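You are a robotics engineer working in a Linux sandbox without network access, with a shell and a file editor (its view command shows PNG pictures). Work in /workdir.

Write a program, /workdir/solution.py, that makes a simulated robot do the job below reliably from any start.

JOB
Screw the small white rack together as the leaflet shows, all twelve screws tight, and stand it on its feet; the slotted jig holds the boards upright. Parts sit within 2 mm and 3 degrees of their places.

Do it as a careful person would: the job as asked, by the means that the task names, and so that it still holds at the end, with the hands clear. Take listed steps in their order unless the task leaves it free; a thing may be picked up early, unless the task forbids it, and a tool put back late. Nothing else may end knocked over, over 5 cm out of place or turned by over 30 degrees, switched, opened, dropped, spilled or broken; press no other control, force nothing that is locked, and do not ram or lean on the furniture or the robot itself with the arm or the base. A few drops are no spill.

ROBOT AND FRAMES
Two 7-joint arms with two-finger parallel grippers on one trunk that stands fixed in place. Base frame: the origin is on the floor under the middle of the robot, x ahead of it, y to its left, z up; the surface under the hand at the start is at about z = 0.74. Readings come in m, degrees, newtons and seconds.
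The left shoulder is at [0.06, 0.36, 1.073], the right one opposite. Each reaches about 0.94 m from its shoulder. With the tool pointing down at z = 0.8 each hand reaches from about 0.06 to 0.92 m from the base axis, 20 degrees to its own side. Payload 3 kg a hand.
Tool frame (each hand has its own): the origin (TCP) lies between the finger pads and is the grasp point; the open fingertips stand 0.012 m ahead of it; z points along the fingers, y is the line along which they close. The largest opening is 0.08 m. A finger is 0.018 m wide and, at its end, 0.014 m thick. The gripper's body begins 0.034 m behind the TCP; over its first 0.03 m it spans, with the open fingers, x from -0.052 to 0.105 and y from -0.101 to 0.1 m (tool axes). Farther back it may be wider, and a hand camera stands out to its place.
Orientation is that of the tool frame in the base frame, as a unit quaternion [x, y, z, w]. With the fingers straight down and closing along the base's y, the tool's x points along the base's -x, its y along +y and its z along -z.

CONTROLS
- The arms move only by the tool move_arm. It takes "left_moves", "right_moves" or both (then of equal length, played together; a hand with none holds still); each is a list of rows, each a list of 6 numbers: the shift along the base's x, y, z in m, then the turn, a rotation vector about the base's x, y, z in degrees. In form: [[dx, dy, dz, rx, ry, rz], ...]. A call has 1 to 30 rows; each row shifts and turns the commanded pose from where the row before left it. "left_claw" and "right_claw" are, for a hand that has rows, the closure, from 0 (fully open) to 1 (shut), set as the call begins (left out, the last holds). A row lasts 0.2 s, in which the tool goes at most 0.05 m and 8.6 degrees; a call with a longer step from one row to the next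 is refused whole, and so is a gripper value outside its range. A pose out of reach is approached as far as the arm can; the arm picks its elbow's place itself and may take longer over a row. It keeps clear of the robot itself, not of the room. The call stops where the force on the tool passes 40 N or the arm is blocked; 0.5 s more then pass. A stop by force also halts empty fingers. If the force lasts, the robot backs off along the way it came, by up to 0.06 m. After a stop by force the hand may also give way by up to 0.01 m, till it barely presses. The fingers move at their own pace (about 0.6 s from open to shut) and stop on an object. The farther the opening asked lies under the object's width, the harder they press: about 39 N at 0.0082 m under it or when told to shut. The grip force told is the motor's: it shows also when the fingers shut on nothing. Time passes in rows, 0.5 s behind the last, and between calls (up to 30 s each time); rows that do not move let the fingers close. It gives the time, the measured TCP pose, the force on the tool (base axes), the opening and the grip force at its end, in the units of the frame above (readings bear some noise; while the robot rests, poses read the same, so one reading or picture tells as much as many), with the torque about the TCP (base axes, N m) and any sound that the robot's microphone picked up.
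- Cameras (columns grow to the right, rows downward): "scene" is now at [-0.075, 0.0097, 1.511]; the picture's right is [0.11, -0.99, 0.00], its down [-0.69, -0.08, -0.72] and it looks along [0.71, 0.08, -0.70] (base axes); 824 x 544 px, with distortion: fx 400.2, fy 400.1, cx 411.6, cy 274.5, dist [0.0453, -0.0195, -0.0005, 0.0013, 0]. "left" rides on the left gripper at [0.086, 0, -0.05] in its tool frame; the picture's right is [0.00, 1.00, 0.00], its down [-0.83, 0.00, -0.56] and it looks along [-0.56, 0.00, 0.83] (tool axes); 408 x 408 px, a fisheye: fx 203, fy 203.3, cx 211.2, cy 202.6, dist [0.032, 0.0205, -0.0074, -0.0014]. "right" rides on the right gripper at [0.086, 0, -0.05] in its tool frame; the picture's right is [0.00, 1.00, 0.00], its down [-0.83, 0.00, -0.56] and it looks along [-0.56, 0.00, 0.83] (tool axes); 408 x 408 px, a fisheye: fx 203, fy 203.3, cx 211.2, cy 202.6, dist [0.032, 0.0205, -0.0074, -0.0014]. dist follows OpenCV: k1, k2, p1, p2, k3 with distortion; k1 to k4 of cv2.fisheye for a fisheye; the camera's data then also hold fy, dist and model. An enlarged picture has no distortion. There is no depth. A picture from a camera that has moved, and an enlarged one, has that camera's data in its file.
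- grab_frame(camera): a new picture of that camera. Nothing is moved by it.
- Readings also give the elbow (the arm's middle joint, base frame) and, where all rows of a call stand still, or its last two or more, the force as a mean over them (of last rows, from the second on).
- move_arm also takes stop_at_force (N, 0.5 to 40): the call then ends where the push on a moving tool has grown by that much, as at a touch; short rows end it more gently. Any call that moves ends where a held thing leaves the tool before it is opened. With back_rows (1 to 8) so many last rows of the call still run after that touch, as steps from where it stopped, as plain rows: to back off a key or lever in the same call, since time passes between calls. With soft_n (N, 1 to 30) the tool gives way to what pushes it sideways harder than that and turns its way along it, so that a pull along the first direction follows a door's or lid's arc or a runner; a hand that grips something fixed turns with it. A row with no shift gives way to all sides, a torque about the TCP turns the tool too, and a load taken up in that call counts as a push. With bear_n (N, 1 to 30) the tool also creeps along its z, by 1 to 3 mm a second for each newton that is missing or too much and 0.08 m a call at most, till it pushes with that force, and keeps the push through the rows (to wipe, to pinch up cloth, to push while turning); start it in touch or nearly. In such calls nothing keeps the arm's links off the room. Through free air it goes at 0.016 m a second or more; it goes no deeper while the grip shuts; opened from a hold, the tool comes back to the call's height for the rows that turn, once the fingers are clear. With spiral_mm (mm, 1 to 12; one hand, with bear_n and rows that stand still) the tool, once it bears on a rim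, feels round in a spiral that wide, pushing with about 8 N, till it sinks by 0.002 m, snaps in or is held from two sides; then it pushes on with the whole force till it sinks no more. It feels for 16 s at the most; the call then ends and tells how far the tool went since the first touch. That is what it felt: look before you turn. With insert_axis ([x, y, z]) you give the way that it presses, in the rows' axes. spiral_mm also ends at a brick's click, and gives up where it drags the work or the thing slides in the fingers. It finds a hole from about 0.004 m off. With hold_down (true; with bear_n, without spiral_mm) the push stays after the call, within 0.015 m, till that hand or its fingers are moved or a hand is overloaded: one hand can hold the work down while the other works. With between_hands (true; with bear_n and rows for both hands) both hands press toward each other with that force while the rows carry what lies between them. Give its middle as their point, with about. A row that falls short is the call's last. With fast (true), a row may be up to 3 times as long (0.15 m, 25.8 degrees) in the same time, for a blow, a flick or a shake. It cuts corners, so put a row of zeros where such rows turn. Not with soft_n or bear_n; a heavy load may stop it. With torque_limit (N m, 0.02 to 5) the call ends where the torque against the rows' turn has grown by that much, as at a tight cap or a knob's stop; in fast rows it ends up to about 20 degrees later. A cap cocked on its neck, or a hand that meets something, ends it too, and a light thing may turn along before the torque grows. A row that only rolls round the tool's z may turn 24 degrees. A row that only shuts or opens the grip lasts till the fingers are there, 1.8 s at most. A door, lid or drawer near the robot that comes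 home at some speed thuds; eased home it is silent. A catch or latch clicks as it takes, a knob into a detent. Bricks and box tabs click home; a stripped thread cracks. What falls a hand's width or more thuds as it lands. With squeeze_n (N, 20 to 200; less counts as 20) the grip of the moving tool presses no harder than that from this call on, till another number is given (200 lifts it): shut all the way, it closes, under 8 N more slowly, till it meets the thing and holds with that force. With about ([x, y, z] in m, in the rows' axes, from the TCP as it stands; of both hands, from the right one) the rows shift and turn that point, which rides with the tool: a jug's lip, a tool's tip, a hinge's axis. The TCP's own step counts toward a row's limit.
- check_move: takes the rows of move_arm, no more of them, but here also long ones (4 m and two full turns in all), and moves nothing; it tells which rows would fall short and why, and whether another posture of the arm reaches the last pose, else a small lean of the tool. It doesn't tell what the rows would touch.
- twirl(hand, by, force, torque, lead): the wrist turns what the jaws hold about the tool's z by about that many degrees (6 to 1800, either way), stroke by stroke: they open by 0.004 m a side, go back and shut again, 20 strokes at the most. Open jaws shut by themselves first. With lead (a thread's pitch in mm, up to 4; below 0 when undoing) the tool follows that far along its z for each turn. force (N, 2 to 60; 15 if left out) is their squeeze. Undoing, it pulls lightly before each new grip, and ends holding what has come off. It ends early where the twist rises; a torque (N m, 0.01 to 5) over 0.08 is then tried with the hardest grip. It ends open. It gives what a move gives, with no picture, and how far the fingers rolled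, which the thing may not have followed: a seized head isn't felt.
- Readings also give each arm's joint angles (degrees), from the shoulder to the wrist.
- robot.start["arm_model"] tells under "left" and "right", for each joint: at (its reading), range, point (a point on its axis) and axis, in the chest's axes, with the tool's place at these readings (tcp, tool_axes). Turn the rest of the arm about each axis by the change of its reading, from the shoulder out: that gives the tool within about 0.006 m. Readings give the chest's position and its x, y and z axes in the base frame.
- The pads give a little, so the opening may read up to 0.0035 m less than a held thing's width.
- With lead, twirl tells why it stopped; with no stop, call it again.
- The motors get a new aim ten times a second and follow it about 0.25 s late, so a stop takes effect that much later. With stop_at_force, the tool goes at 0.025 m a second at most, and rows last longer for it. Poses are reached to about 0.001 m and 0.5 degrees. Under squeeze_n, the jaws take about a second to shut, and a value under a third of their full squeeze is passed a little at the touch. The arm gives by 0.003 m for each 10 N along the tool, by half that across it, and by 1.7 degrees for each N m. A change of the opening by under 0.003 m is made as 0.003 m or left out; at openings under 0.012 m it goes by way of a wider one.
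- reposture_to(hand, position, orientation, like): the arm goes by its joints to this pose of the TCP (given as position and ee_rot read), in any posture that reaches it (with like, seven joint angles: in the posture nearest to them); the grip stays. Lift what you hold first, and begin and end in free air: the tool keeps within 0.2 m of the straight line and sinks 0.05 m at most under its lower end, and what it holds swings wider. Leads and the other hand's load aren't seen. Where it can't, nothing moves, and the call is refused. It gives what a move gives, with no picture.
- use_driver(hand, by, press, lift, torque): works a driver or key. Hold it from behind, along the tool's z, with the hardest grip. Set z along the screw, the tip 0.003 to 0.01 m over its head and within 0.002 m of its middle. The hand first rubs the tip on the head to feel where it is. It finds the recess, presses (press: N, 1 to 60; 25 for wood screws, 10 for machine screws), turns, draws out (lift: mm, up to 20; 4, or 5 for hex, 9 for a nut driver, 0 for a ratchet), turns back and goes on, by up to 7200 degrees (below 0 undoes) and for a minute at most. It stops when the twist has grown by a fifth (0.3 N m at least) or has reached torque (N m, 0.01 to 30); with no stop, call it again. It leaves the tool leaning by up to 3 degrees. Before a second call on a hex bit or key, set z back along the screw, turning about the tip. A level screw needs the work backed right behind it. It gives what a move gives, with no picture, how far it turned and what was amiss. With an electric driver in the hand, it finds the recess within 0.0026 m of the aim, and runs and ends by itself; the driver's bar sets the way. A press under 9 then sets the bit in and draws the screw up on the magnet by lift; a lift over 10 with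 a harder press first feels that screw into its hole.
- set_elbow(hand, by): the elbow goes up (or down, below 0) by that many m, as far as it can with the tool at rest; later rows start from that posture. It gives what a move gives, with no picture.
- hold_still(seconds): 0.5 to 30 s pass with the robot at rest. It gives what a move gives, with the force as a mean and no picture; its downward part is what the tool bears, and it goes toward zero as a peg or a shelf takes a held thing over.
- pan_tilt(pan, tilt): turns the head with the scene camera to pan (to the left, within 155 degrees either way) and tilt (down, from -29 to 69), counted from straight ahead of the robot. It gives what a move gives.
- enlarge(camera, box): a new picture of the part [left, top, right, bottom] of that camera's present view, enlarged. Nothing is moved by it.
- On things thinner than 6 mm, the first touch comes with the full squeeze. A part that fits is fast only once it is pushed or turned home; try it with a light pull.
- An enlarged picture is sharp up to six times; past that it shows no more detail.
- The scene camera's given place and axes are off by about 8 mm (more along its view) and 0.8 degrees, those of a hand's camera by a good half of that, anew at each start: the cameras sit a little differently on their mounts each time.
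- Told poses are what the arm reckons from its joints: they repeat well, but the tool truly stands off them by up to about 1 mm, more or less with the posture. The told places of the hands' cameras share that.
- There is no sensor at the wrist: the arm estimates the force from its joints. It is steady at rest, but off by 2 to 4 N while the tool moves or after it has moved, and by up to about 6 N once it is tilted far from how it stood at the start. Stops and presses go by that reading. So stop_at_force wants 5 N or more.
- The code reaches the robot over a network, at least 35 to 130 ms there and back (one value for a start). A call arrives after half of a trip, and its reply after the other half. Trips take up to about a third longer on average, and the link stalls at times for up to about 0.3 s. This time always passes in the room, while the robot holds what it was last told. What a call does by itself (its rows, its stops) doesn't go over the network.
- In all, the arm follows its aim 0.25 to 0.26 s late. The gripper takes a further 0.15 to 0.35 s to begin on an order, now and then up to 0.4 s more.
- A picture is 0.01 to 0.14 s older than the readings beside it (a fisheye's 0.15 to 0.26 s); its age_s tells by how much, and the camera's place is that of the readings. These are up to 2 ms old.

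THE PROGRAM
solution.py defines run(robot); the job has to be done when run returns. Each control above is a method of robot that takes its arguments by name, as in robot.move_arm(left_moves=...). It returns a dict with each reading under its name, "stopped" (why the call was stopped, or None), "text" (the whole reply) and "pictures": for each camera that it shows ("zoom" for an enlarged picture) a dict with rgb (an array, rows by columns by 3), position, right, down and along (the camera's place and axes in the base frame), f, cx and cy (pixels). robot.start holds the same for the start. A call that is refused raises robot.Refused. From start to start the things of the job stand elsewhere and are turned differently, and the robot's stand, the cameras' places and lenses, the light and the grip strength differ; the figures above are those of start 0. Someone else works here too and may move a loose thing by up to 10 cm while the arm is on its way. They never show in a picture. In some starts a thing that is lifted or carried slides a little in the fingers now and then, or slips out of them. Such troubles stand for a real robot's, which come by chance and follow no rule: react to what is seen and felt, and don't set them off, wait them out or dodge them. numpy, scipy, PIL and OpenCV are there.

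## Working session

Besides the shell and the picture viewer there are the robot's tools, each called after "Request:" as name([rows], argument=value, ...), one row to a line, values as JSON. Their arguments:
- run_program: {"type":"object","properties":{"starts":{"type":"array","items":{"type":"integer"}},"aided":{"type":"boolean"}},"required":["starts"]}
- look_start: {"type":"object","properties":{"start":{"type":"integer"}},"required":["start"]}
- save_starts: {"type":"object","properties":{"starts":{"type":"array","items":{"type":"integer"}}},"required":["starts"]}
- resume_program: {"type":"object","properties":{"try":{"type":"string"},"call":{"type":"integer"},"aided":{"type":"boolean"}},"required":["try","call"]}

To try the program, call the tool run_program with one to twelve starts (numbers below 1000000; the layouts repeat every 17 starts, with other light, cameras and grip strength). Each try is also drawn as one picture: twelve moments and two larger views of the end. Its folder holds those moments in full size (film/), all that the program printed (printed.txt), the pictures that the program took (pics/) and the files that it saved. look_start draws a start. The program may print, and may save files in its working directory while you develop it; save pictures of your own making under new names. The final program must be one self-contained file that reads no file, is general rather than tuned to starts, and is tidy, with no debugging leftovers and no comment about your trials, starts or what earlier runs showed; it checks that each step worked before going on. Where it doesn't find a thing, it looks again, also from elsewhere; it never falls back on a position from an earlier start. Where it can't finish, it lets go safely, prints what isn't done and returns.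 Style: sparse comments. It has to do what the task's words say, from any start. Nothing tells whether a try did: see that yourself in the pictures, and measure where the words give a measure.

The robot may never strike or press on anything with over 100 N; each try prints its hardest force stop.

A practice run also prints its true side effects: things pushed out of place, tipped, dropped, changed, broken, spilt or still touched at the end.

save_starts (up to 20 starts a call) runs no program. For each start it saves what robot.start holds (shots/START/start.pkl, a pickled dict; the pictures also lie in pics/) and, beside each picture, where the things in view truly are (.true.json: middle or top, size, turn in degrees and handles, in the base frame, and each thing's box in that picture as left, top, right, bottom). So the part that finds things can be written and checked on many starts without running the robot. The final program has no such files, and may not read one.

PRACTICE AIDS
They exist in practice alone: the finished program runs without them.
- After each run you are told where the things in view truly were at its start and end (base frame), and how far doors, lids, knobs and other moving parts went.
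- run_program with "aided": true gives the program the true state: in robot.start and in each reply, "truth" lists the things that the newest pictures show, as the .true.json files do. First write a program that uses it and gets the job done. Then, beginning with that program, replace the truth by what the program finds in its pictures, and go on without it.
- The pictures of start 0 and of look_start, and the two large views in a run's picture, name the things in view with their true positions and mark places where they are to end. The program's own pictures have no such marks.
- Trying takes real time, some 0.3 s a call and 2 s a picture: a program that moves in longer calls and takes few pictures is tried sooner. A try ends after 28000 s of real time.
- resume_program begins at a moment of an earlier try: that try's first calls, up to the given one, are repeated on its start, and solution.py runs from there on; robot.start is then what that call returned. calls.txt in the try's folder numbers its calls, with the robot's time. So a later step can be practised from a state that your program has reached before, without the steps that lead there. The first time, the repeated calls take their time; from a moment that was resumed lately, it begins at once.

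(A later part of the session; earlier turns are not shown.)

```bash
cd /workdir; cat src/b_arm.py; cat src/h_parts.py
```

```text
# ---------------------------------------------------------------- the arms

JOINT_RANGE = np.array([[-164, 164], [-99, 99], [-164, 164], [38, 174], [-164, 164], [-33, 179], [-209, 119.0]])
UPPER_ARM, FOREARM, WRIST = np.array([[0.0825, 0, 0.316], [-0.0825, 0, 0.384], [-0.088, 0, 0.207]])
FINGERTIP = 0.012
SHUT, OPEN = 0.0015, 0.08
CAMERA = Pose((0.0863, 0, -0.0506), spin(-Y * 34.24) @ spin(Z * 90))
HAND = Boxes([(-0.022, 0.022), (-0.104, 0.104), (-0.07, -0.0355)],
             [(-0.029, 0.029), (-0.104, 0.104), (-0.15, -0.07)],
             [(-0.053, -0.02), (-0.018, 0.018), (-0.084, -0.044)],
             [(0.02, 0.085), (-0.009, 0.009), (-0.1, -0.068)],
             [(-0.046, 0.046), (-0.046, 0.046), (-0.3, -0.11)]
             ) + Boxes([(-0.0135, 0.0135), (-0.0135, 0.0135), (-0.026, -0.004)]).at(CAMERA)
FINGER = Boxes([(-0.009, 0.009), (0, 0.0148), (-0.006, FINGERTIP)],
               [(-0.01, 0.01), (0, 0.02), (-0.016, -0.006)],
               [(-0.0105, 0.0105), (0, 0.026), (-0.034, -0.016)])


def fingers(width):
    middles = FINGER.c + Y * width / 2
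    return Boxes.of(middles, FINGER.R, FINGER.h) + Boxes.of(middles * [1, -1, 1], FINGER.R, FINGER.h)


def reach_down(R):
    """How far the fingers reach below the TCP in this attitude."""
    return -fingers(0).at(Pose(R=R)).corners()[:, 2].min()


def turn_z(angle):
    c, s, zero = np.cos(angle), np.sin(angle), np.zeros_like(angle)
    return np.stack([c, -s, zero, s, c, zero, zero, zero, zero + 1], -1).reshape(np.shape(angle) + (3, 3))


def turn_y(angle):
    c, s, zero = np.cos(angle), np.sin(angle), np.zeros_like(angle)
    return np.stack([c, zero, s, zero, zero + 1, zero, -s, zero, c], -1).reshape(np.shape(angle) + (3, 3))


class Linkage:
    """Kinematics of one arm; sign is +1 for the right one."""

    def __init__(self, sign):
        self.sign = sign
        self.shoulder = np.array([0.06, -0.36 * sign, 1.073])

    def frames(self, joints):
        q, s = np.radians(joints), self.sign
        upper = turn_z(s * q[0]) @ turn_y(q[1]) @ turn_z(s * q[2])
        fore = upper @ turn_y(q[3])
        last = fore @ turn_z(s * q[4]) @ turn_y(q[5])
        elbow = self.shoulder + upper @ UPPER_ARM
        wrist = elbow + fore @ FOREARM
        return (Pose(wrist, fore), Pose(wrist, fore @ turn_z(s * q[4])), Pose(wrist, last),
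                Pose(wrist + last @ WRIST, last @ turn_z(s * q[6])))

    def boxes(self, joints):
        fore, tube, last, _ = self.frames(joints)
        side = sorted(self.sign * np.array([-0.06, 0.125]))
        return (Boxes([(-0.06, 0.15), (-0.08, 0.08), (-0.45, -0.22)]).at(fore)
                + Boxes([(-0.058, 0.058), side, (-0.24, 0.04)], [(-0.04, 0.04), side, (0.04, 0.055)]).at(tube)
                + Boxes([(-0.09, 0.05), (-0.05, 0.05), (-0.05, 0.055)]).at(last))

    def postures(self, pose, margin=4):
        """All joint sets that reach the pose, one for each step of the last joint."""
        s, q7 = self.sign, np.radians(np.arange(-208, 119, 1.0))
        last = pose.R @ turn_z(-s * q7)
        back = np.einsum('nij,ni->nj', last, self.shoulder - pose.p + last @ WRIST)
        a, b = np.linalg.norm(UPPER_ARM), np.linalg.norm(FOREARM)
        cosine = ((back * back).sum(1) - a * a - b * b) / (2 * a * b)
        q4 = np.arccos(np.clip(cosine, -1, 1)) + np.arcsin(UPPER_ARM[0] / a) - np.arcsin(FOREARM[0] / b)
        seen = -FOREARM - turn_y(-q4) @ UPPER_ARM
        share = seen[:, 2] / np.hypot(back[:, 0], back[:, 2])
        good = (abs(cosine) < 1) & (abs(share) < 1)
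        q7, last, back, q4, seen, share = (v[good] for v in (q7, last, back, q4, seen, share))
        found = []
        for branch in (1, -1):
            q6 = np.arctan2(-back[:, 0], back[:, 2]) + branch * np.arccos(share)
            u = np.einsum('nij,nj->ni', turn_y(q6), back)
            q5 = np.arctan2(seen[:, 1], seen[:, 0]) - np.arctan2(u[:, 1], u[:, 0])
            upper = last @ turn_y(-q6) @ turn_z(-q5) @ turn_y(-q4)
            for e in (1, -1):
                found.append(np.c_[s * np.arctan2(e * upper[:, 1, 2], e * upper[:, 0, 2]),
                                   e * np.arccos(np.clip(upper[:, 2, 2], -1, 1)),
                                   s * np.arctan2(e * upper[:, 2, 1], -e * upper[:, 2, 0]), q4, s * q5, q6, q7])
        joints = np.degrees(np.vstack(found))
        joints[:, :6] = wrap(joints[:, :6])
        return joints[((joints > JOINT_RANGE[:, 0] + margin) & (joints < JOINT_RANGE[:, 1] - margin)).all(1)]

    def easy(self, pose, margin=4):
        """The posture with the elbow up and the wrist unflipped, or None."""
        joints = self.postures(pose, margin)
        # With the upper arm upright, the first joint can stand in for the third.
        twist = np.radians(joints[:, 2])
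        upright = (abs(joints[:, 1] * np.sin(twist)) < 0.6) & (abs(joints[:, 1]) < 5)
        joints[upright, :3] = np.c_[wrap(joints[:, 0] + joints[:, 2]), joints[:, 1] * np.cos(twist), 0 * twist][upright]
        joints = joints[(abs(joints[:, 4]) < 75) & (abs(joints[:, 2]) < 50) & (abs(joints[:, 0]) < 75)]
        return joints[(joints[:, 2] ** 2 + 0.1 * joints[:, 4] ** 2).argmin()] if len(joints) else None

    def roomy(self, pose):
        """Postures far from the joints' limits and from a straight wrist, the best first."""
        joints = self.postures(pose)
        slack = np.minimum(joints - JOINT_RANGE[:, 0], JOINT_RANGE[:, 1] - joints)
        cost = ((np.maximum(30 - slack, 0) ** 2).sum(1) + np.maximum(30 - joints[:, 5], 0) ** 2
                + 0.1 * joints[:, 2] ** 2 + 0.05 * joints[:, 0] ** 2)
        return joints[cost.argsort()]

    def nearest(self, pose, start):
        joints = self.postures(pose, 1)
        return joints[((joints - start) ** 2).sum(1).argmin()] if len(joints) else None


class Arm:
    def __init__(self, bench, side):
        self.bench, self.side = bench, side
        self.links = Linkage(1 if side == 'right' else -1)
        self.mount = self.given = CAMERA
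        self.held, self.grip, self.held_width, self.taken = None, Pose(), 0.0, Pose()
        self.offset = np.zeros(3)
        self.aim = self.told

    def reading(self, name):
        return self.bench.state[f'{self.side}_{name}']

    @property
    def told(self):
        return Pose(self.offset + self.reading('position'), Rotation.from_quat(self.reading('ee_rot')).as_matrix())

    @property
    def joints(self):
        return np.array(self.reading('joint angles'))

    @property
    def flipped(self):
        return abs(self.joints[4]) > 85 or abs(self.joints[2]) > 60

    @property
    def width(self):
        return self.reading('grip_width')

    @property
    def force(self):
        return np.array(self.reading('ft_force'))

    def hand(self, pose, width=None, load=True):
        load = self.held.shape.solid.at(self.grip) if self.held and load else Boxes()
        return (HAND + fingers(self.width if width is None else width) + load).at(pose)

    def carrying(self, pose):
        """The tool pose that puts the held thing at a pose."""
        return pose @ self.grip.inverse()

    def check_hold(self):
        """Keep the held thing's pose up to date; one that has slipped out is taken to have dropped straight down."""
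        thing = self.held
        if thing:
            thing.pose = self.told @ self.grip
            if self.width < 0.55 * self.held_width:
                self.held, thing.pose = None, Pose(thing.pose.p, self.taken.R).at_height(self.taken.p[2])
                raise Lost(f'the {thing.shape.name} slipped from the {self.side} hand')

    def hold(self, thing, tool):
        self.held, self.grip, self.held_width, self.taken = thing, tool.inverse() @ thing.pose, self.width, thing.pose

    def take(self, thing, width):
        """Shut the fingers on a thing that is so wide."""
        opening = self.width
        for rest in (1, 5):
            self.move(width=0, rest=rest, squeeze_n=200)
            if -0.004 < self.width - width < 0.002:
                return self.hold(thing, self.told)
        missed = Trouble(f'the fingers missed the {thing.shape.name} (opening {self.width * 1000:.1f} mm)')
        self.move(width=opening, rest=5)
        self.back_off(-self.aim.R[:, 2] * 0.05, step=0.012)
        raise missed

    def release(self, width):
        self.check_hold()
        self.held = None
        self.move(width=width)

    def body(self):
        return self.hand(self.told) + self.links.boxes(self.joints)

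    def move(self, *poses, width=None, step=0.045, turn=8.0, rest=0, about=(0, 0, 0), feel=False, **options):
        """Go through the poses. With `feel`, a stop is told instead of raised."""
        path = [self.aim]
        for pose in poses:
            path += path[-1].toward(pose, step, turn, about)
        rows = [[*map(float, b.p - a.p), *map(float, spin_of(b.R @ a.R.T))] for a, b in zip(path, path[1:])]
        rows += [[0.0] * 6] * max(rest, 0 if rows else 1)
        if width is not None:
            options[f'{self.side}_claw'] = float(np.clip(1 - width / OPEN, 0, 1))
        for first in range(0, len(rows), 30):
            stopped = self.bench.call('move_arm', **{f'{self.side}_moves': rows[first:first + 30]}, **options)['stopped']
            self.aim = self.told if stopped or 'bear_n' in options else path[min(first + 30, len(path) - 1)]
            self.check_hold()
            if stopped:
                if feel:
                    return stopped
                raise Bump(stopped)
        distance, angle = self.aim.apart(self.told)
        if not feel and (distance > 0.012 or angle > 5):
            self.aim = self.told
            raise Bump(f'the {self.side} arm fell short by {distance * 1000:.0f} mm, {angle:.0f} degrees')
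        return None

    def settle(self, goal, about=(0, 0, 0), tries=2):
        """Close in on a pose by the steady camera data; the arm goes in steps of 1 mm and half a degree."""
        for _ in range(tries):
            now = self.exact()
            twist = whole_steps(spin_of(goal.R @ now.R.T), 0.5)
            shift = whole_steps(goal(about) - now.turned(spin(twist))(about), 0.001)
            if not twist.any() and not shift.any():
                return
            self.move(self.aim.turned(spin(twist)) + shift, step=0.01, rest=2)

    def back_off(self, shift, **options):
        """Leave a contact, where the commanded pose has run ahead of the tool."""
        self.move(self.aim + shift, feel=True, **options)
        self.aim = self.told

    def raise_elbow(self):
        """A wrist that straightens flips over unless the elbow is up."""
        easy = self.links.easy(self.aim)
        if easy is not None and abs(self.joints - easy)[[2, 4]].min() > 10:
            self.bench.call('set_elbow', hand=self.side, by=0.3)
            self.bench.note('elbow', self.joints, easy, (self.told.p - self.aim.p) * 1e3)
            self.check_hold()

    def reposture(self, pose, joints):
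        reply = self.bench.call('reposture_to', hand=self.side, position=(pose.p - self.offset).tolist(),
                                orientation=Rotation.from_matrix(pose.R).as_quat().tolist(), like=joints.tolist())
        self.aim = self.told
        self.check_hold()
        if reply['stopped']:
            raise Bump(reply['stopped'])

    def look(self, points, pad=8):
        """An enlarged picture of the hand camera that takes in the points."""
        lens = self.bench.lens[self.side]
        local = (self.told @ self.mount).local(np.reshape(points, (-1, 3)))
        radius = np.hypot(local[:, 0], local[:, 1]) + 1e-9
        angle = np.minimum(np.arctan2(radius, local[:, 2]), 1.2)
        angle *= 1 + sum(k * angle ** (2 * n + 2) for n, k in enumerate(lens['dist']))
        pixels = np.array([lens['cx'], lens['cy']]) + lens['f'] * local[:, :2] * (angle / radius)[:, None]
        view = View(self.bench.enlarge(self.side, pixels, pad), self.mount, self.given)
        self.offset = view.offset = view.tool.p - self.reading('position')
        return view

    def place_camera(self, views):
        """Tell the camera's given place on the hand from the readings' own offset, by views in many attitudes."""
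        rows = np.vstack([np.c_[view.tool.R, X, Y] for view in views] + [0.25 * np.eye(5)[3:]])
        fit = np.linalg.lstsq(rows, np.concatenate([view.offset for view in views] + [(0, 0)]), rcond=None)[0]
        self.bench.note('camera', fit * 1e3)
        if np.linalg.norm(shift := fit[:3]) > 0.0007:
            for view in views:
                view.tool -= view.tool.R @ shift
            self.given, self.mount, self.offset = self.given + shift, self.mount + shift, np.r_[fit[3:], 0]
            self.aim = self.told

    def exact(self):
        """The tool's pose by the camera's data, which are steadier than the readings."""
        return self.look(self.told(Z * FINGERTIP)).tool


# ---------------------------------------------------------------- frames, jig and boards

def frame_grips():
    """Tool poses on a lying frame with the width they meet, the best first."""
    places = [(0, 0, 90, 0.016), (0.04, 0.0555, 0, THICK), (0.04, -0.0555, 0, THICK)]
    for (u, v, yaw, width), tilt, side, roll in itertools.product(places, (10, 25, 35), (0, 180), (0, 180)):
        R = attitude(yaw + side, tilt, roll)
        yield Pose((u, v, reach_down(R) - 0.0105), R), width


BOARD_GRIP = Pose((-0.01, 0, BOARD_WIDTH / 2 - 0.013), attitude(0, 10))
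UPRIGHT = spin(Y * 90) @ spin(X * 180)
CORNER = np.array([BOARD_LENGTH / 2, 0, BOARD_WIDTH / 2])
BOARD_SIDES = Shape('board', BOARD.solid, edges=BOARD.edges[BOARD.edges[:, :2, 0].max(1) > 0])
DOWN = dict(insert_axis=[0, 0, -1], feel=True)


def slot_offset(view, rim, pitch=0.0001):
    """How far to the side of its expected place on the rim a slot shows."""
    tones = view.plan(grid(rim, (0.0025, 0.015), pitch)).mean(axis=(1, 2))
    steps = np.gradient(cv2.GaussianBlur(tones[None], (0, 0), 2.5)[0])
    width = round(SLOT_RIM / pitch)
    match = np.sqrt(np.maximum(-steps[:-width], 0) * np.maximum(steps[width:], 0))
    return (match.argmax() - (len(match) - 1) / 2) * pitch if match.max() > 0.015 else 0.0


def board_slide(view, board, pitch=0.0002):
    """How far along a held board its bare upper end shows from its expected place; 0 where that is unclear."""
    tones = view.plan(grid(board @ Pose(CORNER * [-1, 0, 1] + X * 0.015), (0.035, 0.004), pitch)).mean(0)
    steps = np.convolve(tones[:, 0] - tones[:, 2], np.repeat([-0.1, 0.1], 10), 'valid')[:-55]
    steps *= [np.ptp(tones[k + 15:k + 75].mean(1)) < 0.25 for k in range(len(steps))]
    return (steps.argmax() + 9.5) * pitch - 0.02 if steps.max() > 0.12 else 0.0


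class Joiner(Workshop):
    """Handles the frames, the jig and the boards."""

    def choose(self, arm, thing, grips, goals):
        """A grip that serves both where the thing is and at one of the goals."""
        boxes = self.others(thing)
        for sway, (grip, width), goal in itertools.product((0.035, 0.015, 0), grips, goals):
            if all(self.room(arm, [pose @ grip + Z * 0.04, pose @ grip], boxes, width + 0.014, sway=sway) > 0.001
                   for pose in (thing.pose, goal)):
                return grip, width, goal
        raise Trouble(f'no grip on the {thing.shape.name} is within reach')

    def grasp(self, arm, thing, grip, width, hover=0.04, free=LEVEL):
        """Hover over the grip, look once more, go down and shut the fingers."""
        self.travel(arm, thing.pose @ grip + Z * hover, width=width + 0.014, rest=2)
        before = thing.pose
        if not self.fit(thing, self.glance(arm, thing), free) or before.apart(thing.pose)[0] > 0.01:
            raise Trouble(f'the {thing.shape.name} is not where it was')
        goal = thing.pose @ grip
        arm.move(goal + Z * 0.014, step=0.02)
        arm.move(goal, step=0.005, stop_at_force=12)
        arm.take(thing, width)

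    def set_down(self, arm, goal, width, hover=0.03):
        tool = arm.carrying(goal)
        self.travel(arm, tool + Z * hover)
        arm.move(tool + Z * 0.008, step=0.015)
        arm.move(tool - Z * 0.002, step=0.003, feel=True, stop_at_force=8)
        arm.release(width)
        arm.back_off(Z * 0.04)

    def inspect_frame(self, frame):
        """Measure a frame and see which way its round corner lies."""
        self.sight(self.left, frame, FROM_ABOVE, FREE)
        self.take_stance(self.left, frame.pose.p - X * 0.12 * abs(frame.pose.R[0, 0]), FROM_ABOVE)
        ends = [self.left.look(frame.pose(rectangle((u - 0.05, u + 0.05), (-0.08, 0.08))[:, 0])) for u in (-0.145, 0.145)]
        frame.shape, frame.pose = identify_frame(ends, frame.pose)

    def clear_work_place(self):
        """Lay the first frame on the second."""
        arm, (first, second) = self.left, self.frames
        if not arm.held:
            for frame in (second, first):
                self.inspect_frame(frame)
            if first.shape is second.shape:
                raise Trouble('the frames do not look like a pair')
            goals = [second.pose @ Pose((0.02, 0, THICK), spin(Z * turn)) @ Pose(-X * 0.02) for turn in (0, 180)]
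            grip, width, self.pile = self.choose(arm, first, frame_grips(), goals)
            self.grasp(arm, first, grip, width)
        arm.move(arm.aim + Z * 0.03, step=0.015)
        self.set_down(arm, self.pile, arm.width + 0.014)
        self.park(arm)

    def drag(self, arm, first, *poses):
        """Press the open fingertips on a thing's top at the first pose, and drag it through the others."""
        self.travel(arm, first + Z * 0.025, OPEN)
        arm.raise_elbow()
        arm.move(first + Z * 0.004, step=0.008)
        arm.move(rest=5, bear_n=26, **DOWN)
        for pose in poses:
            arm.move(pose, step=0.008, turn=1.5, bear_n=26, **DOWN)
        arm.back_off(Z * 0.04)

    def drag_jig(self, goal):
        arm, jig = self.left, self.jig
        for tilt, back, yaw in ((15, 0.01, 0), (22, 0.01, 0), (30, 0.01, 0), (30, 0.025, -15), (38, 0.035, -20)):
            R = attitude(yaw, tilt)
            first, last = (pose @ Pose((-back, 0, reach_down(R)), R) for pose in (jig.pose, goal))
            if self.room(arm, [first + Z * 0.025, first, *first.toward(last, 0.03, 5)], self.others(jig), OPEN) > 0.002:
                return self.drag(arm, first, last)
        raise Trouble('the jig is out of reach')

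    def fetch_jig(self):
        jig, goal = self.jig, self.work_place
        for attempt in range(7):
            self.sight(self.left, jig, FROM_ABOVE, FLAT, OPEN, moved=self.jig_home is not None)
            self.jig_home = self.jig_home or jig.pose
            distance, angle = jig.pose.apart(goal)
            if distance < 0.01 + 0.002 * attempt and angle < 4 + attempt:
                return self.park(self.left)
            # The arm gives and the fingers slip, so the hand goes a little farther than the jig is to.
            beyond = -np.sign(jig.pose.yaw) * min(abs(jig.pose.yaw), 2 + attempt)
            self.drag_jig(goal.turned(spin(Z * beyond)) + unit(goal.p - jig.pose.p) * 0.006)
            jig.pose = goal
        raise Trouble('the jig does not slide')

    def in_slot(self, slot):
        return self.jig.pose @ Pose((0, slot * PITCH, BOARD_LENGTH / 2 - SLOT_DEPTH), UPRIGHT)

    def entering(self, slot, ahead, depth, lean=0):
        """The tool pose with the held board's near corner so far from its place in the slot's mouth."""
        seat, axes = self.in_slot(slot), self.jig.pose.R
        return self.left.carrying(Pose.holding(CORNER, seat(CORNER) + axes @ [ahead, 0, SLOT_DEPTH - depth],
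                                               spin(-axes[:, 1] * lean) @ seat.R))

    def check_board(self, turns):
        """Measure how the board sits in the fingers, in which it may have turned; gives the view of its lower end."""
        arm, board = self.left, self.left.held
        views = [arm.look(board.pose(Boxes([span, (-0.012, 0.012), (0.04, 0.055)]).corners()))
                 for span in ((-0.09, -0.03), (0.03, 0.09))]
        tool = views[0].tool
        cover = self.others(board) + arm.hand(tool, load=False)
        free = np.vstack([FREE[[1, 2, 5]], np.r_[np.cross(arm.grip.inverse().p, Y) * np.radians(0.5), Y * 0.5]])
        pose, *_ = max((refine(BOARD_SIDES, views, tool @ Pose(R=spin(Y * turn)) @ arm.grip, free, cover=cover)
                        for turn in turns), key=lambda fit: fit[2])
        pose, share, _ = refine(BOARD_SIDES, views, pose @ Pose(X * board_slide(views[0], pose)), free, cover=cover)
        self.note('board in hand', round(share, 2), (tool @ arm.grip).local(pose.p) * 1e3, spin_of((tool @ arm.grip).R.T @ pose.R))
        if share > 0.4:
            board.pose, arm.grip = pose, tool.inverse() @ pose
        return views[1]

    def lead_in(self, slot, aside):
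        """Put the board's near corner in, swing the board upright along the slot's end and push; tells whether it is in."""
        arm, jig = self.left, self.jig
        view = self.check_board((0, 7, -7))
        window = jig.pose.local(view.hit(view.project(arm.held.pose(CORNER)), jig.pose.p))[0] - 0.0035
        offset = slot_offset(view, jig.pose @ Pose((window, slot * PITCH, 0)))
        self.note('slot', offset * 1e3, window)
        jig.pose += jig.pose.R[:, 1] * offset
        corner, before, start = arm.grip(CORNER), arm.grip, self.entering(slot, 0.006, -0.005, 8)
        arm.settle(start + jig.pose.R[:, 1] * aside, corner, 3)
        trim = start.inverse() @ arm.aim
        for path, step, force in (([(0.006, 0.007, 8)], 0.002, 8), ([(-0.001, 0.007, 8), (-0.002, 0.007, 0)], 0.002, 10),
                                  ([(-0.001, 0.015, 0), (0, SLOT_DEPTH + 0.006, 0)], 0.003, 10)):
            if arm.move(*(self.entering(slot, *place) @ trim for place in path), step=step, turn=1.2, about=corner,
                        feel=True, stop_at_force=force):
                break

        def short():
            return arm.told.p[2] - self.entering(slot, 0, SLOT_DEPTH).p[2]

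        self.note('short', short() * 1e3, path, arm.force, arm.reading('wrist_torque'))
        if SLOT_DEPTH / 2 > short() > 0.004:
            arm.move(rest=5, bear_n=18, **DOWN)
        self.check_board((0, 7, -7, 15, -15))
        self.note('turned', before.apart(arm.grip), short() * 1e3)
        if short() < 0.007 and before.apart(arm.grip)[1] < 4:
            return True
        arm.back_off(Z * max(SLOT_DEPTH + 0.01 - short(), 0.01), step=0.005)
        return False

    def insert_board(self, board, slot):
        arm = self.left
        if arm.held:
            self.travel(arm, arm.aim + [-0.05, 0.15, 0.15])
            self.sight(self.right, self.jig, FROM_ABOVE, FLAT)
            self.park(self.right)
        else:
            self.sight(arm, self.jig, FROM_ABOVE, FLAT, OPEN)
            self.sight(arm, board, FROM_ABOVE, FLAT)
            self.grasp(arm, board, BOARD_GRIP, THICK, free=FLAT)
            arm.move(arm.aim + Z * 0.045, step=0.015)
        for aside in (0, 0, -0.0012, 0.0012):
            self.travel(arm, self.entering(slot, 0.006, -0.02, 8), margin=0.004)
            arm.move(self.entering(slot, 0.006, -0.01, 8), step=0.004, rest=2, feel=True, stop_at_force=10)
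            if self.lead_in(slot, aside):
                break
        else:
            raise Trouble('the board does not go into its slot')
        arm.release(0.034)
        arm.back_off(self.jig.pose.R @ [-0.05, 0, 0.01], step=0.02)
        board.pose = self.in_slot(slot)

    def stand_boards(self):
        for board, slot in zip(self.boards, (-1, 0, 1)):
            self.persist(self.insert_board, board, slot)
        self.shelves = Thing(SHELVES, self.jig.pose @ Pose.flat(0, 0, BOARD_LENGTH - SLOT_DEPTH, 90))
        self.things = [thing for thing in self.things if thing not in self.boards] + [self.shelves]

    def find_holes(self, thing):
        """Where the six holes of the standing boards or of a frame on them are, seen from close above."""
        views = self.sight(self.left, thing, FROM_CLOSE, FLAT, OPEN)
        places = thing.pose(HOLES)
        for k, place in enumerate(places):
            pixel = find_hole(views[k // 2], Pose(place), thing.shape.radius, 0.002)
            if pixel is not None:
                places[k] = views[k // 2].hit(pixel, place)
        self.note('holes at', (thing.pose.local(places) - HOLES)[:, :2].ravel() * 1e3)
        return places

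    def lay_frame(self, frame):
        """Lay the frame on the boards with its holes over their pilot holes."""
        arm, shelves = self.left, self.shelves
        if arm.held:
            self.set_down(arm, self.pile, arm.width + 0.014)
        if frame.pose.p[2] < shelves.pose.p[2]:
            self.pilots, self.pile = self.find_holes(shelves), None
        aim = goal = shelves.pose + Z * THICK
        grip, width, _ = self.choose(arm, frame, frame_grips(), [goal])
        self.sight(arm, frame, FROM_ABOVE, FREE)
        self.pile, errors = self.pile or frame.pose, []
        for allowed in (0.0011, 0.0011, 0.0013, 0.0016, 0.002):
            self.grasp(arm, frame, grip, width, free=FREE)
            if frame.pose.p[2] > shelves.pose.p[2]:
                arm.move(arm.aim + Z * 0.004, step=0.004, rest=2)
            else:
                arm.move(arm.aim + Z * 0.03, step=0.015)
                self.travel(arm, arm.carrying(aim) + Z * 0.02, rest=2)
            self.check_grip(arm)
            arm.move(arm.carrying(aim) + Z * 0.003, step=0.008, rest=2)
            arm.settle(arm.carrying(aim) + Z * 0.003, arm.grip.p, 3)
            arm.move(arm.aim - Z * 0.003, step=0.002, rest=1)
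            arm.release(width + 0.012)
            arm.back_off(Z * 0.03, step=0.01)
            frame.pose = goal
            self.misses = (self.pilots - self.find_holes(frame)) * [1, 1, 0]
            miss = np.linalg.norm((goal(HOLES) - frame.pose(HOLES))[:, :2], axis=1).max()
            self.note('misses', round(miss * 1e3, 1), self.misses[:, :2].ravel() * 1e3)
            if miss < allowed:
                self.frame, self.loose, self.tight = frame, [], []
                return
            # The arm's small errors depend on its posture and come again, so the next aim makes up for them.
            errors.append([*(frame.pose.p - aim.p)[:2], wrap(frame.pose.yaw - aim.yaw)])
            x, y, turn = np.median(errors, 0)
            aim = goal.turned(spin(-Z * turn)) - np.array([x, y, 0])
        raise Trouble('the frame does not come to lie over the pilot holes')
```

View /tmp/a.png

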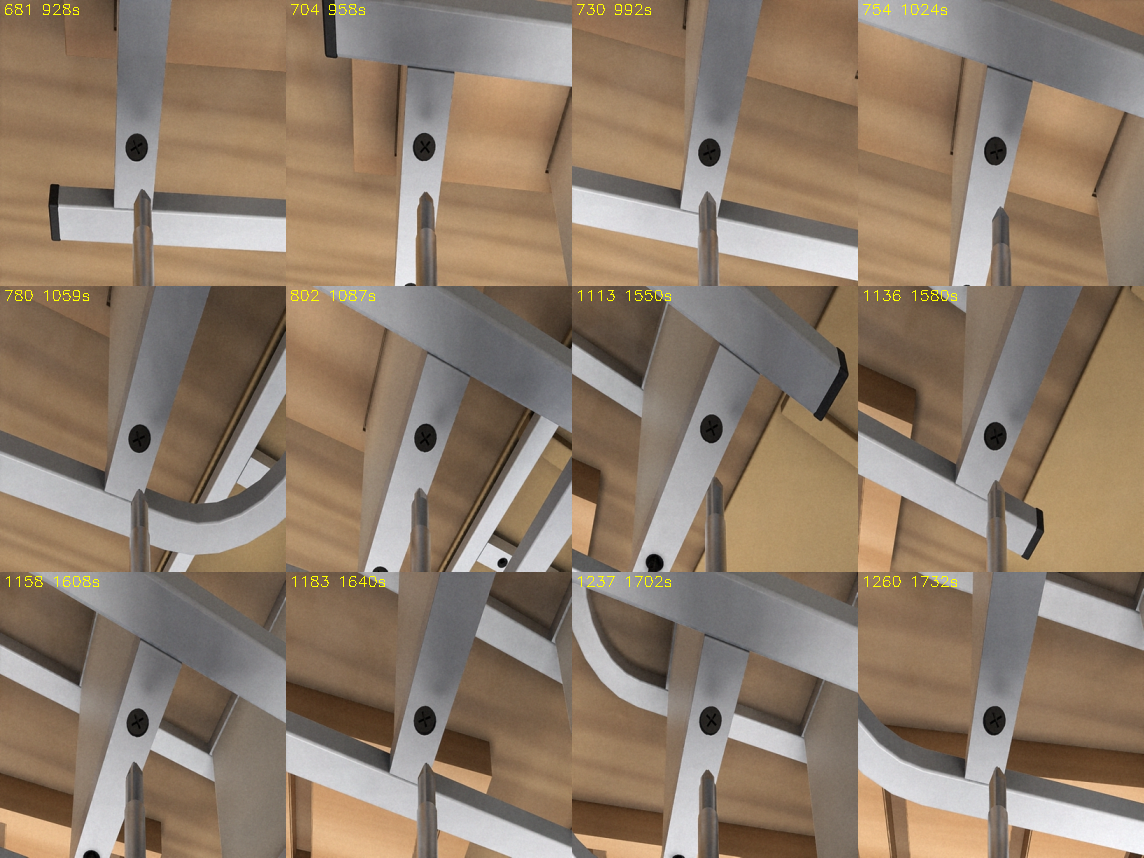

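```bash
cd /workdir; cat dev/pc.py; cat dev/off.py; sed -n 470,530p runs/062_start132/calls.txt; cat runs/062_start132/printed.txt; cat runs/062_start137/printed.txt
```

```text
import sys,glob,os,cv2,numpy as np
def files(run):
    cs=[l.split() for l in open(f'{run}/calls.txt')]
    en=[(int(c[0]),float(c[1])) for c in cs if len(c)>3 and c[3].startswith('enlarge')]
    fs=sorted(glob.glob(f'{run}/pics/*zoom.png'),key=lambda f:int(os.path.basename(f).split('_')[0]))
    return {n:(t,f) for (n,t),f in zip(en,fs)},len(en),len(fs)
if __name__=='__main__':
    F,a,b=files(sys.argv[1]); print(a,b); cols=int(sys.argv[2]); sc=float(sys.argv[3]); ims=[]
    for n in map(int,sys.argv[4:]):
        im=cv2.imread(F[n][1]); im=cv2.resize(im,None,fx=sc,fy=sc,interpolation=cv2.INTER_CUBIC if sc>1 else cv2.INTER_AREA)
        cv2.putText(im,f'{n} {F[n][0]:.0f}s',(3,14),0,.5,(0,255,255),1); ims.append(im)
    H=max(i.shape[0] for i in ims); W=max(i.shape[1] for i in ims); M=np.zeros((-(-len(ims)//cols)*H,cols*W,3),np.uint8)
    for k,i in enumerate(ims): M[k//cols*H:k//cols*H+i.shape[0],k%cols*W:k%cols*W+i.shape[1]]=i
    cv2.imwrite('/tmp/a.png',M)
import sys,glob,json,pickle,time,os
src=''.join(open(f).read() for f in sorted(glob.glob('/workdir/src/[a-y]_*.py')))
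open('/tmp/built.py','w').write(src); exec(compile(src,'/tmp/built.py','exec'))
np.set_printoptions(precision=4,suppress=True,linewidth=170)
def pic(f):
    z=json.load(open(f[:-4]+'.json')); z['rgb']=cv2.imread(f)[:,:,::-1].copy(); return z
def load(f,mount=None): return View(pic(f),mount)
def bgr(log,gain=1): return np.clip((np.exp(log)-12)*gain,0,255).astype(np.uint8)[:,:,::-1].copy()
def tile(ims,cols,out='/tmp/a.png',sc=1):
    ims=[cv2.cvtColor(i,cv2.COLOR_GRAY2BGR) if i.ndim==2 else i for i in ims]
    if sc!=1: ims=[cv2.resize(i,None,fx=sc,fy=sc,interpolation=cv2.INTER_AREA if sc<1 else cv2.INTER_CUBIC) for i in ims]
    H=max(i.shape[0] for i in ims); W=max(i.shape[1] for i in ims); M=np.zeros((-(-len(ims)//cols)*H,cols*W,3),np.uint8)
    for k,i in enumerate(ims): M[k//cols*H:k//cols*H+i.shape[0],k%cols*W:k%cols*W+i.shape[1]]=i
    cv2.imwrite(out,M)
def truth(layout):
    T={}
    for c in('scene','left','right'):
        for t in json.load(open(f'/workdir/shots/{layout}/pics/000_{c}.true.json'))['things']: T[(t['name'],tuple(t['centre']))]=t
    return list(T.values())
def draw(im,v,segs,col=(0,255,0)):
    for s in segs:
        a,b=v.project(np.array(s[:2]))*8
        if max(abs(a).max(),abs(b).max())<1e6: cv2.line(im,tuple(int(x) for x in a),tuple(int(x) for x in b),col,1,cv2.LINE_AA,3)
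    return im
exec(open('/workdir/dev/rec.py').read())
class _Dummy:
    start={}; Refused=Exception
def ck(f): return restore(_Dummy(),open(f,'rb').read())
def runviews(run,keep=lambda l:True):
    """[(log entry, View)] of a run folder"""
    L=pickle.load(open(f'{run}/log.pkl','rb')); fs=sorted(glob.glob(f'{run}/pics/*zoom.png'),key=lambda f:int(os.path.basename(f).split('_')[0]))
    fs=fs[-len(L):] if len(fs)>len(L) else fs; out=[]
    for l,f in zip(L,fs):
        if not keep(l): continue
        if l['cam']=='scene': v=load(f); v.pose=v.pose@Pose(**l['mount'])
        else: v=load(f,Pose(**l['mount']))
        l['file']=f; out.append((l,v))
    return out
470 643.6 s move_arm
471 643.7 s enlarge
472 643.8 s enlarge
473 643.8 s enlarge
474 644.9 s move_arm
475 646.0 s move_arm
476 647.2 s move_arm
477 648.3 s move_arm
478 649.4 s set_elbow
479 654.7 s move_arm
480 655.8 s move_arm
481 655.9 s enlarge
482 656.0 s enlarge
483 656.0 s enlarge
484 657.7 s move_arm
485 657.7 s enlarge
486 658.9 s move_arm
487 658.9 s enlarge
488 660.1 s move_arm
489 660.2 s enlarge
490 661.3 s move_arm
491 666.2 s move_arm
492 667.1 s set_elbow
493 667.8 s move_arm
494 668.8 s move_arm
495 670.3 s move_arm
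496 671.5 s move_arm
497 672.4 s move_arm
498 673.3 s set_elbow
499 676.9 s move_arm
500 677.0 s enlarge
501 677.0 s enlarge
502 677.1 s enlarge
503 679.7 s move_arm
504 679.8 s enlarge
505 679.8 s enlarge
506 680.0 s enlarge
507 683.5 s move_arm
508 683.6 s enlarge
509 683.6 s enlarge
510 683.7 s enlarge
511 684.8 s move_arm
512 685.9 s move_arm
513 687.1 s move_arm
514 688.2 s move_arm
515 689.4 s set_elbow
516 694.7 s move_arm
517 694.8 s enlarge
518 694.8 s enlarge
519 694.9 s enlarge
520 696.5 s move_arm
521 696.6 s enlarge
522 697.8 s move_arm
523 697.8 s enlarge
524 699.0 s move_arm
525 699.0 s enlarge
526 700.2 s move_arm
527 701.4 s set_elbow
528 706.4 s move_arm
529 708.1 s move_arm
530 709.1 s move_arm
661 s: the left arm fell short by 12 mm, 1 degrees; trying again
666 s: the left arm fell short by 12 mm, 1 degrees; trying again
700 s: the left arm fell short by 13 mm, 1 degrees; trying again
Stopped: the left arm fell short by 12 mm, 1 degrees. Not done: lay the first frame on them; screw it down; turn the rack over and put the jig back; lay the second frame on the boards; screw that down; stand the rack on its feet; put the screw holder back; see that the rack stands
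41 s: nothing was felt where the frame was seen; trying again
278 s: the screw has rolled; trying again
654 s: the board slipped from the left hand; trying again
704 s: the board slipped from the left hand; trying again
808 s: the left arm fell short by 12 mm, 1 degrees; trying again
1037 s: the screw has rolled; trying again
1547 s: the screw slipped from the right hand; trying again
1666 s: the screw slipped from the right hand; trying again
1934 s: the screw does not go home; trying again
The rack is screwed together and stands on its feet.
```

```bash
cd /workdir; cat src/f_bench.py
```

```text
# ---------------------------------------------------------------- the bench

def viewpoint(target, yaw, tilt, ahead, distance):
    """The tool pose whose camera has the target `ahead` degrees before the tool's axis."""
    return Pose.holding(CAMERA.p + spin(-Y * ahead) @ Z * distance, target, attitude(yaw, tilt))


class Bench:
    """The robot, what is known of the things, and moves that keep clear of them."""

    def __init__(self, robot):
        self.robot, self.state = robot, robot.start
        self.lens = dict(robot.start['pictures'])
        self.left, self.right = Arm(self, 'left'), Arm(self, 'right')
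        self.scene_fix = Pose()
        self.table, self.table_front = 0.74, 0.4
        self.things = []

    def call(self, name, **arguments):
        try:
            reply = getattr(self.robot, name)(**arguments)
        except self.robot.Refused as refusal:
            raise Barred(f'{name} was refused: {refusal}') from None
        if 'left_position' in reply:
            self.state = reply
        return reply

    def enlarge(self, camera, pixels, pad):
        size = np.array(self.lens[camera]['rgb'].shape[1::-1], float)
        low, high = np.clip(pixels.min(0) - pad, 0, size), np.clip(pixels.max(0) + pad, 0, size)
        half = size / 2 * np.clip(((high - low) / size).max(), 1 / 6, 1)
        middle = np.clip((low + high) / 2, half, size - half)
        box = [int(round(v)) for v in (*(middle - half), *(middle + half))]
        return self.call('enlarge', camera=camera, box=box)['pictures']['zoom']

    def scene(self, points):
        lens = self.lens['scene']
        local = (np.reshape(points, (-1, 3)) - lens['position']) @ np.c_[lens['right'], lens['down'], lens['along']]
        view = View(self.enlarge('scene', np.array([lens['cx'], lens['cy']]) + lens['f'] * local[:, :2] / local[:, 2:], 8))
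        view.pose = view.pose @ self.scene_fix
        return view

    def overview(self):
        return [self.scene([(x, y, self.table + 0.04) for x in (0.5, 1.0) for y in span])
                for span in ((-0.1, 0.68), (-0.6, 0.18))]

    def obstacles(self, without=()):
        boxes = Boxes([(self.table_front - 0.01, 1.5), (-0.9, 0.9), (self.table - 0.04, self.table)])
        for thing in self.things:
            if thing not in (*without, self.left.held, self.right.held):
                boxes += thing.solid
        return boxes

    def other(self, arm):
        return self.left if arm is self.right else self.right

    def room(self, arm, poses, boxes, width=None, start=None, spare=0.0, sway=0.0):
        """The least gap along the poses, from the joints `start` or in easy postures; -1 where the arm can't follow.

        Each pose's gap counts less its `spare`, and that of the arm's links less `sway`."""
        least, last = 1.0, start
        for pose, less in zip(poses, np.broadcast_to(spare, len(poses))):
            joints = arm.links.easy(pose) if start is None else arm.links.nearest(pose, last)
            if joints is None or last is not None and abs(joints - last).max() > 45:
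                return -1.0
            last = joints
            least = min(least, (arm.hand(pose, width) + arm.links.boxes(joints).grown(sway)).gap(boxes) - less)
            if least < -0.005:
                break
        return least

    def route(self, arm, start, goal, width=None, margin=0.01, without=()):
        """Poses that lead up, across and down to the goal, as low as is clear; or None."""
        boxes = self.obstacles(without) + self.other(arm).body()
        ends = [arm.links.easy(pose, 0) for pose in (start, goal)]
        if ends[1] is None:
            return None
        halfway = arm.links.frames((ends[0] + ends[1]) / 2)[-1] if ends[0] is not None else None
        for (roomy, sway), back, z in itertools.product(((0.022, 0.015), (0.022, 0), (margin, 0)), (0, 0.08, 0.16),
                                                        [0, *np.arange(self.table + 0.04, 1.25, 0.025)]):
            up, down = (pose.at_height(max(z, pose.p[2])) for pose in (start, goal))
            if z and z < min(start.p[2], goal.p[2]):
                continue
            way = [up, down]
            if back or halfway is not None and abs(ends[0] - ends[1])[6] > 100:
                R = halfway.R if halfway is not None else goal.R
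                way.insert(1, Pose((up.p + down.p) / 2 - X * back, R))
            across = [up] + [pose for a, b in zip(way, way[1:]) for pose in a.toward(b, 0.02, 8)]
            # The arm cuts corners and sways, so the way keeps farther off things than its ends have to.
            far = np.array([min(np.dot(pose.apart(end), [1, 0.001]) for end in (start, goal)) for pose in across])
            spare = np.clip(margin + 0.3 * far, margin, max(roomy, margin))
            if self.room(arm, across, boxes, width, spare=spare, sway=sway) >= 0:
                return [pose for pose, before in zip(way + [goal], [start] + way) if max(pose.apart(before)) > 1e-4]
        return None

    def swing(self, arm, goal, margin=0.02):
        """Go by the joints, from and to as low above the ends as is clear, for a change of posture."""
        boxes = self.obstacles() + self.other(arm).body()
        for rise, drop in sorted(itertools.product(np.arange(0, 0.25, 0.04), repeat=2), key=sum):
            up, down = arm.aim + Z * rise, goal + Z * drop
            first, last = arm.links.nearest(up, arm.joints), arm.links.easy(down)
            if last is None:
                last = next(iter(arm.links.roomy(down)), None)
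            if first is None or last is None:
                continue
            if all((arm.hand(arm.links.frames(joints)[-1]) + arm.links.boxes(joints)).gap(boxes) > margin
                   for joints in np.linspace(first, last, 25)):
                if rise:
                    arm.move(up)
                arm.reposture(down, last)
                return
        raise Barred(f'no clear way for the {arm.side} hand')

    def travel(self, arm, goal, width=None, margin=0.01, without=(), **options):
        if arm.links.nearest(arm.aim, arm.joints) is None:
            arm.back_off(unit(arm.links.shoulder - arm.aim.p) * 0.04, step=0.01, stop_at_force=8)
        arm.raise_elbow()
        way = None if arm.flipped else self.route(arm, arm.aim, goal, max(arm.width, width or 0), margin, without)
        if way is None:
            self.swing(arm, goal)
        arm.move(*way or [goal], width=width, **options)
        if arm.told.apart(goal)[0] > 0.002:
            arm.aim = arm.told
            arm.move(goal, **options)

    def park(self, arm):
        place = Pose((0.42, 0.52 if arm is self.left else -0.44, 1.06), attitude())
        if arm.aim.apart(place)[0] > 0.01:
            self.travel(arm, place)

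    def take_stance(self, arm, target, stance, width=None):
        """Bring the camera to a stance (yaw, tilt, ahead, distance, sideways) toward the target, if it can get there."""
        yaw, tilt, ahead, distance, sideways = stance
        bearing = heading(target - arm.links.shoulder) / 2
        for more in (0, 8, 16):
            pose = viewpoint(target, bearing + yaw, tilt + more, ahead, distance) + level(bearing + 90) * sideways
            if self.room(arm, [pose], self.obstacles() + self.other(arm).body(), OPEN) > 0.02:
                with contextlib.suppress(Barred):
                    self.travel(arm, pose, width, 0.02, rest=2)
                    return True
        return False

    def survey(self, arm, target, points, stances, width=None):
        views = [arm.look(points) for stance in stances if self.take_stance(arm, target, stance, width)]
        if not views:
            raise Trouble(f'the {arm.side} camera cannot get a view')
        return views

    def touch(self, arm, place, yaw):
        """The height at which the shut fingers meet a firm surface near the place."""
        for tilt in (0, 10, 20):
            R = attitude(yaw, tilt)
            above = Pose(place + Z * (0.012 + reach_down(R)), R)
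            if arm.links.easy(above - Z * 0.02) is not None:
                break
        self.travel(arm, above + Z * 0.015, width=0)
        arm.move(above, step=0.008, rest=1)
        if not arm.move(above - Z * 0.024, step=0.003, feel=True, stop_at_force=6):
            raise Trouble('nothing was felt where the frame was seen')
        height = arm.exact().p[2] - reach_down(R)
        arm.move(above + Z * 0.03)
        return height

    def calibrate(self, arm, frame):
        """Find the hand camera's true mount from the holes of a frame and a touch on it; gives the frame's pose."""
        shape = FRAMES[0]
        first = self.survey(arm, frame.p, frame.p + [(x, y, 0) for x in (-0.15, 0.15) for y in (-0.22, 0.22)],
                            [(0, 10, 15, 0.28, 0)])
        frame = locate(LADDER, first, frame.p, (0.11, 0.11), frame.yaw, 32)[0][0]
        views = self.survey(arm, frame.p, frame(HOLES * [1.15, 1.5, 1]), [
            (0, 10, 20, 0.22, 0), (50, 10, 28, 0.26, 0), (0, 15, 20, 0.24, -0.07), (-50, 10, 28, 0.26, 0),
            (0, 15, 20, 0.24, 0.07), (0, -5, 45, 0.32, 0), (0, 25, -5, 0.32, 0), (0, 38, 5, 0.22, 0)])
        seen = [(view, marks) for view in views if (marks := hole_marks(view, shape, frame, 0.018))]
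        if len(seen) < 5:
            raise Trouble('too few views of the frame to calibrate on')
        arm.place_camera(views)
        units = np.array([1e-3] * 3 + [0.1] * 3)

        def errors(change, height):
            for view, _ in seen:
                view.pose = view.tool @ arm.given.nudged(change[:6] * units)
            moved = frame.nudged(change[6:] * units)
            return np.r_[np.concatenate([misfit(view, marks, moved) for view, marks in seen]) * 1e3,
                         change[:6] * 0.01, change[9:11] * 0.05, [(moved.p[2] - height) * 1e3] * 8 if height else []]

        fit = least_squares(errors, np.zeros(12), loss='soft_l1', f_scale=0.2, args=(None,))
        if np.percentile(abs(fit.fun), 85) > 0.9:
            raise Trouble('the views of the frame disagree')
        middle = frame.nudged(fit.x[6:] * units).p
        height = self.touch(arm, middle, 0)
        self.note('touch', (height - middle[2]) * 1e3)
        if abs(height - middle[2]) > 0.007:
            raise Trouble('the frame is not where it was')
        fit = least_squares(errors, fit.x, loss='soft_l1', f_scale=0.2, args=(height,))
        arm.mount = arm.given.nudged(fit.x[:6] * units)
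        return frame.nudged(fit.x[6:] * units)

    def calibrate_scene(self, frame):
        """Correct the scene camera's pose by a frame whose true pose is known."""
        view = self.scene(frame(HOLES * 1.6))
        marks = hole_marks(view, FRAMES[0], locate(LADDER, [view], frame.p, (0.04, 0.04), frame.yaw, 8, 1)[0][0], 0.01)
        if marks is None or len(marks[0]) < 8:
            return
        told, units = view.pose, np.array([0.008] * 3 + [0.8] * 3)

        def errors(change):
            view.pose = told.nudged(change * units)
            return np.r_[misfit(view, marks, frame) / 3e-4, change]

        self.scene_fix = self.scene_fix.nudged(least_squares(errors, np.zeros(6), loss='soft_l1', f_scale=3).x * units)

    def persist(self, step, *arguments, tries=4):
        """Do a step, and after a trouble do it again from where things are."""
        for attempt in range(1, tries + 1):
            try:
                return step(*arguments)
            except Trouble as trouble:
                if attempt == tries:
                    raise Failure(trouble) from None
                self.note(f'{trouble}; trying again')

    def note(self, *words):
        print(f'{self.state["t"]:6.1f}', *words, flush=True)
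```

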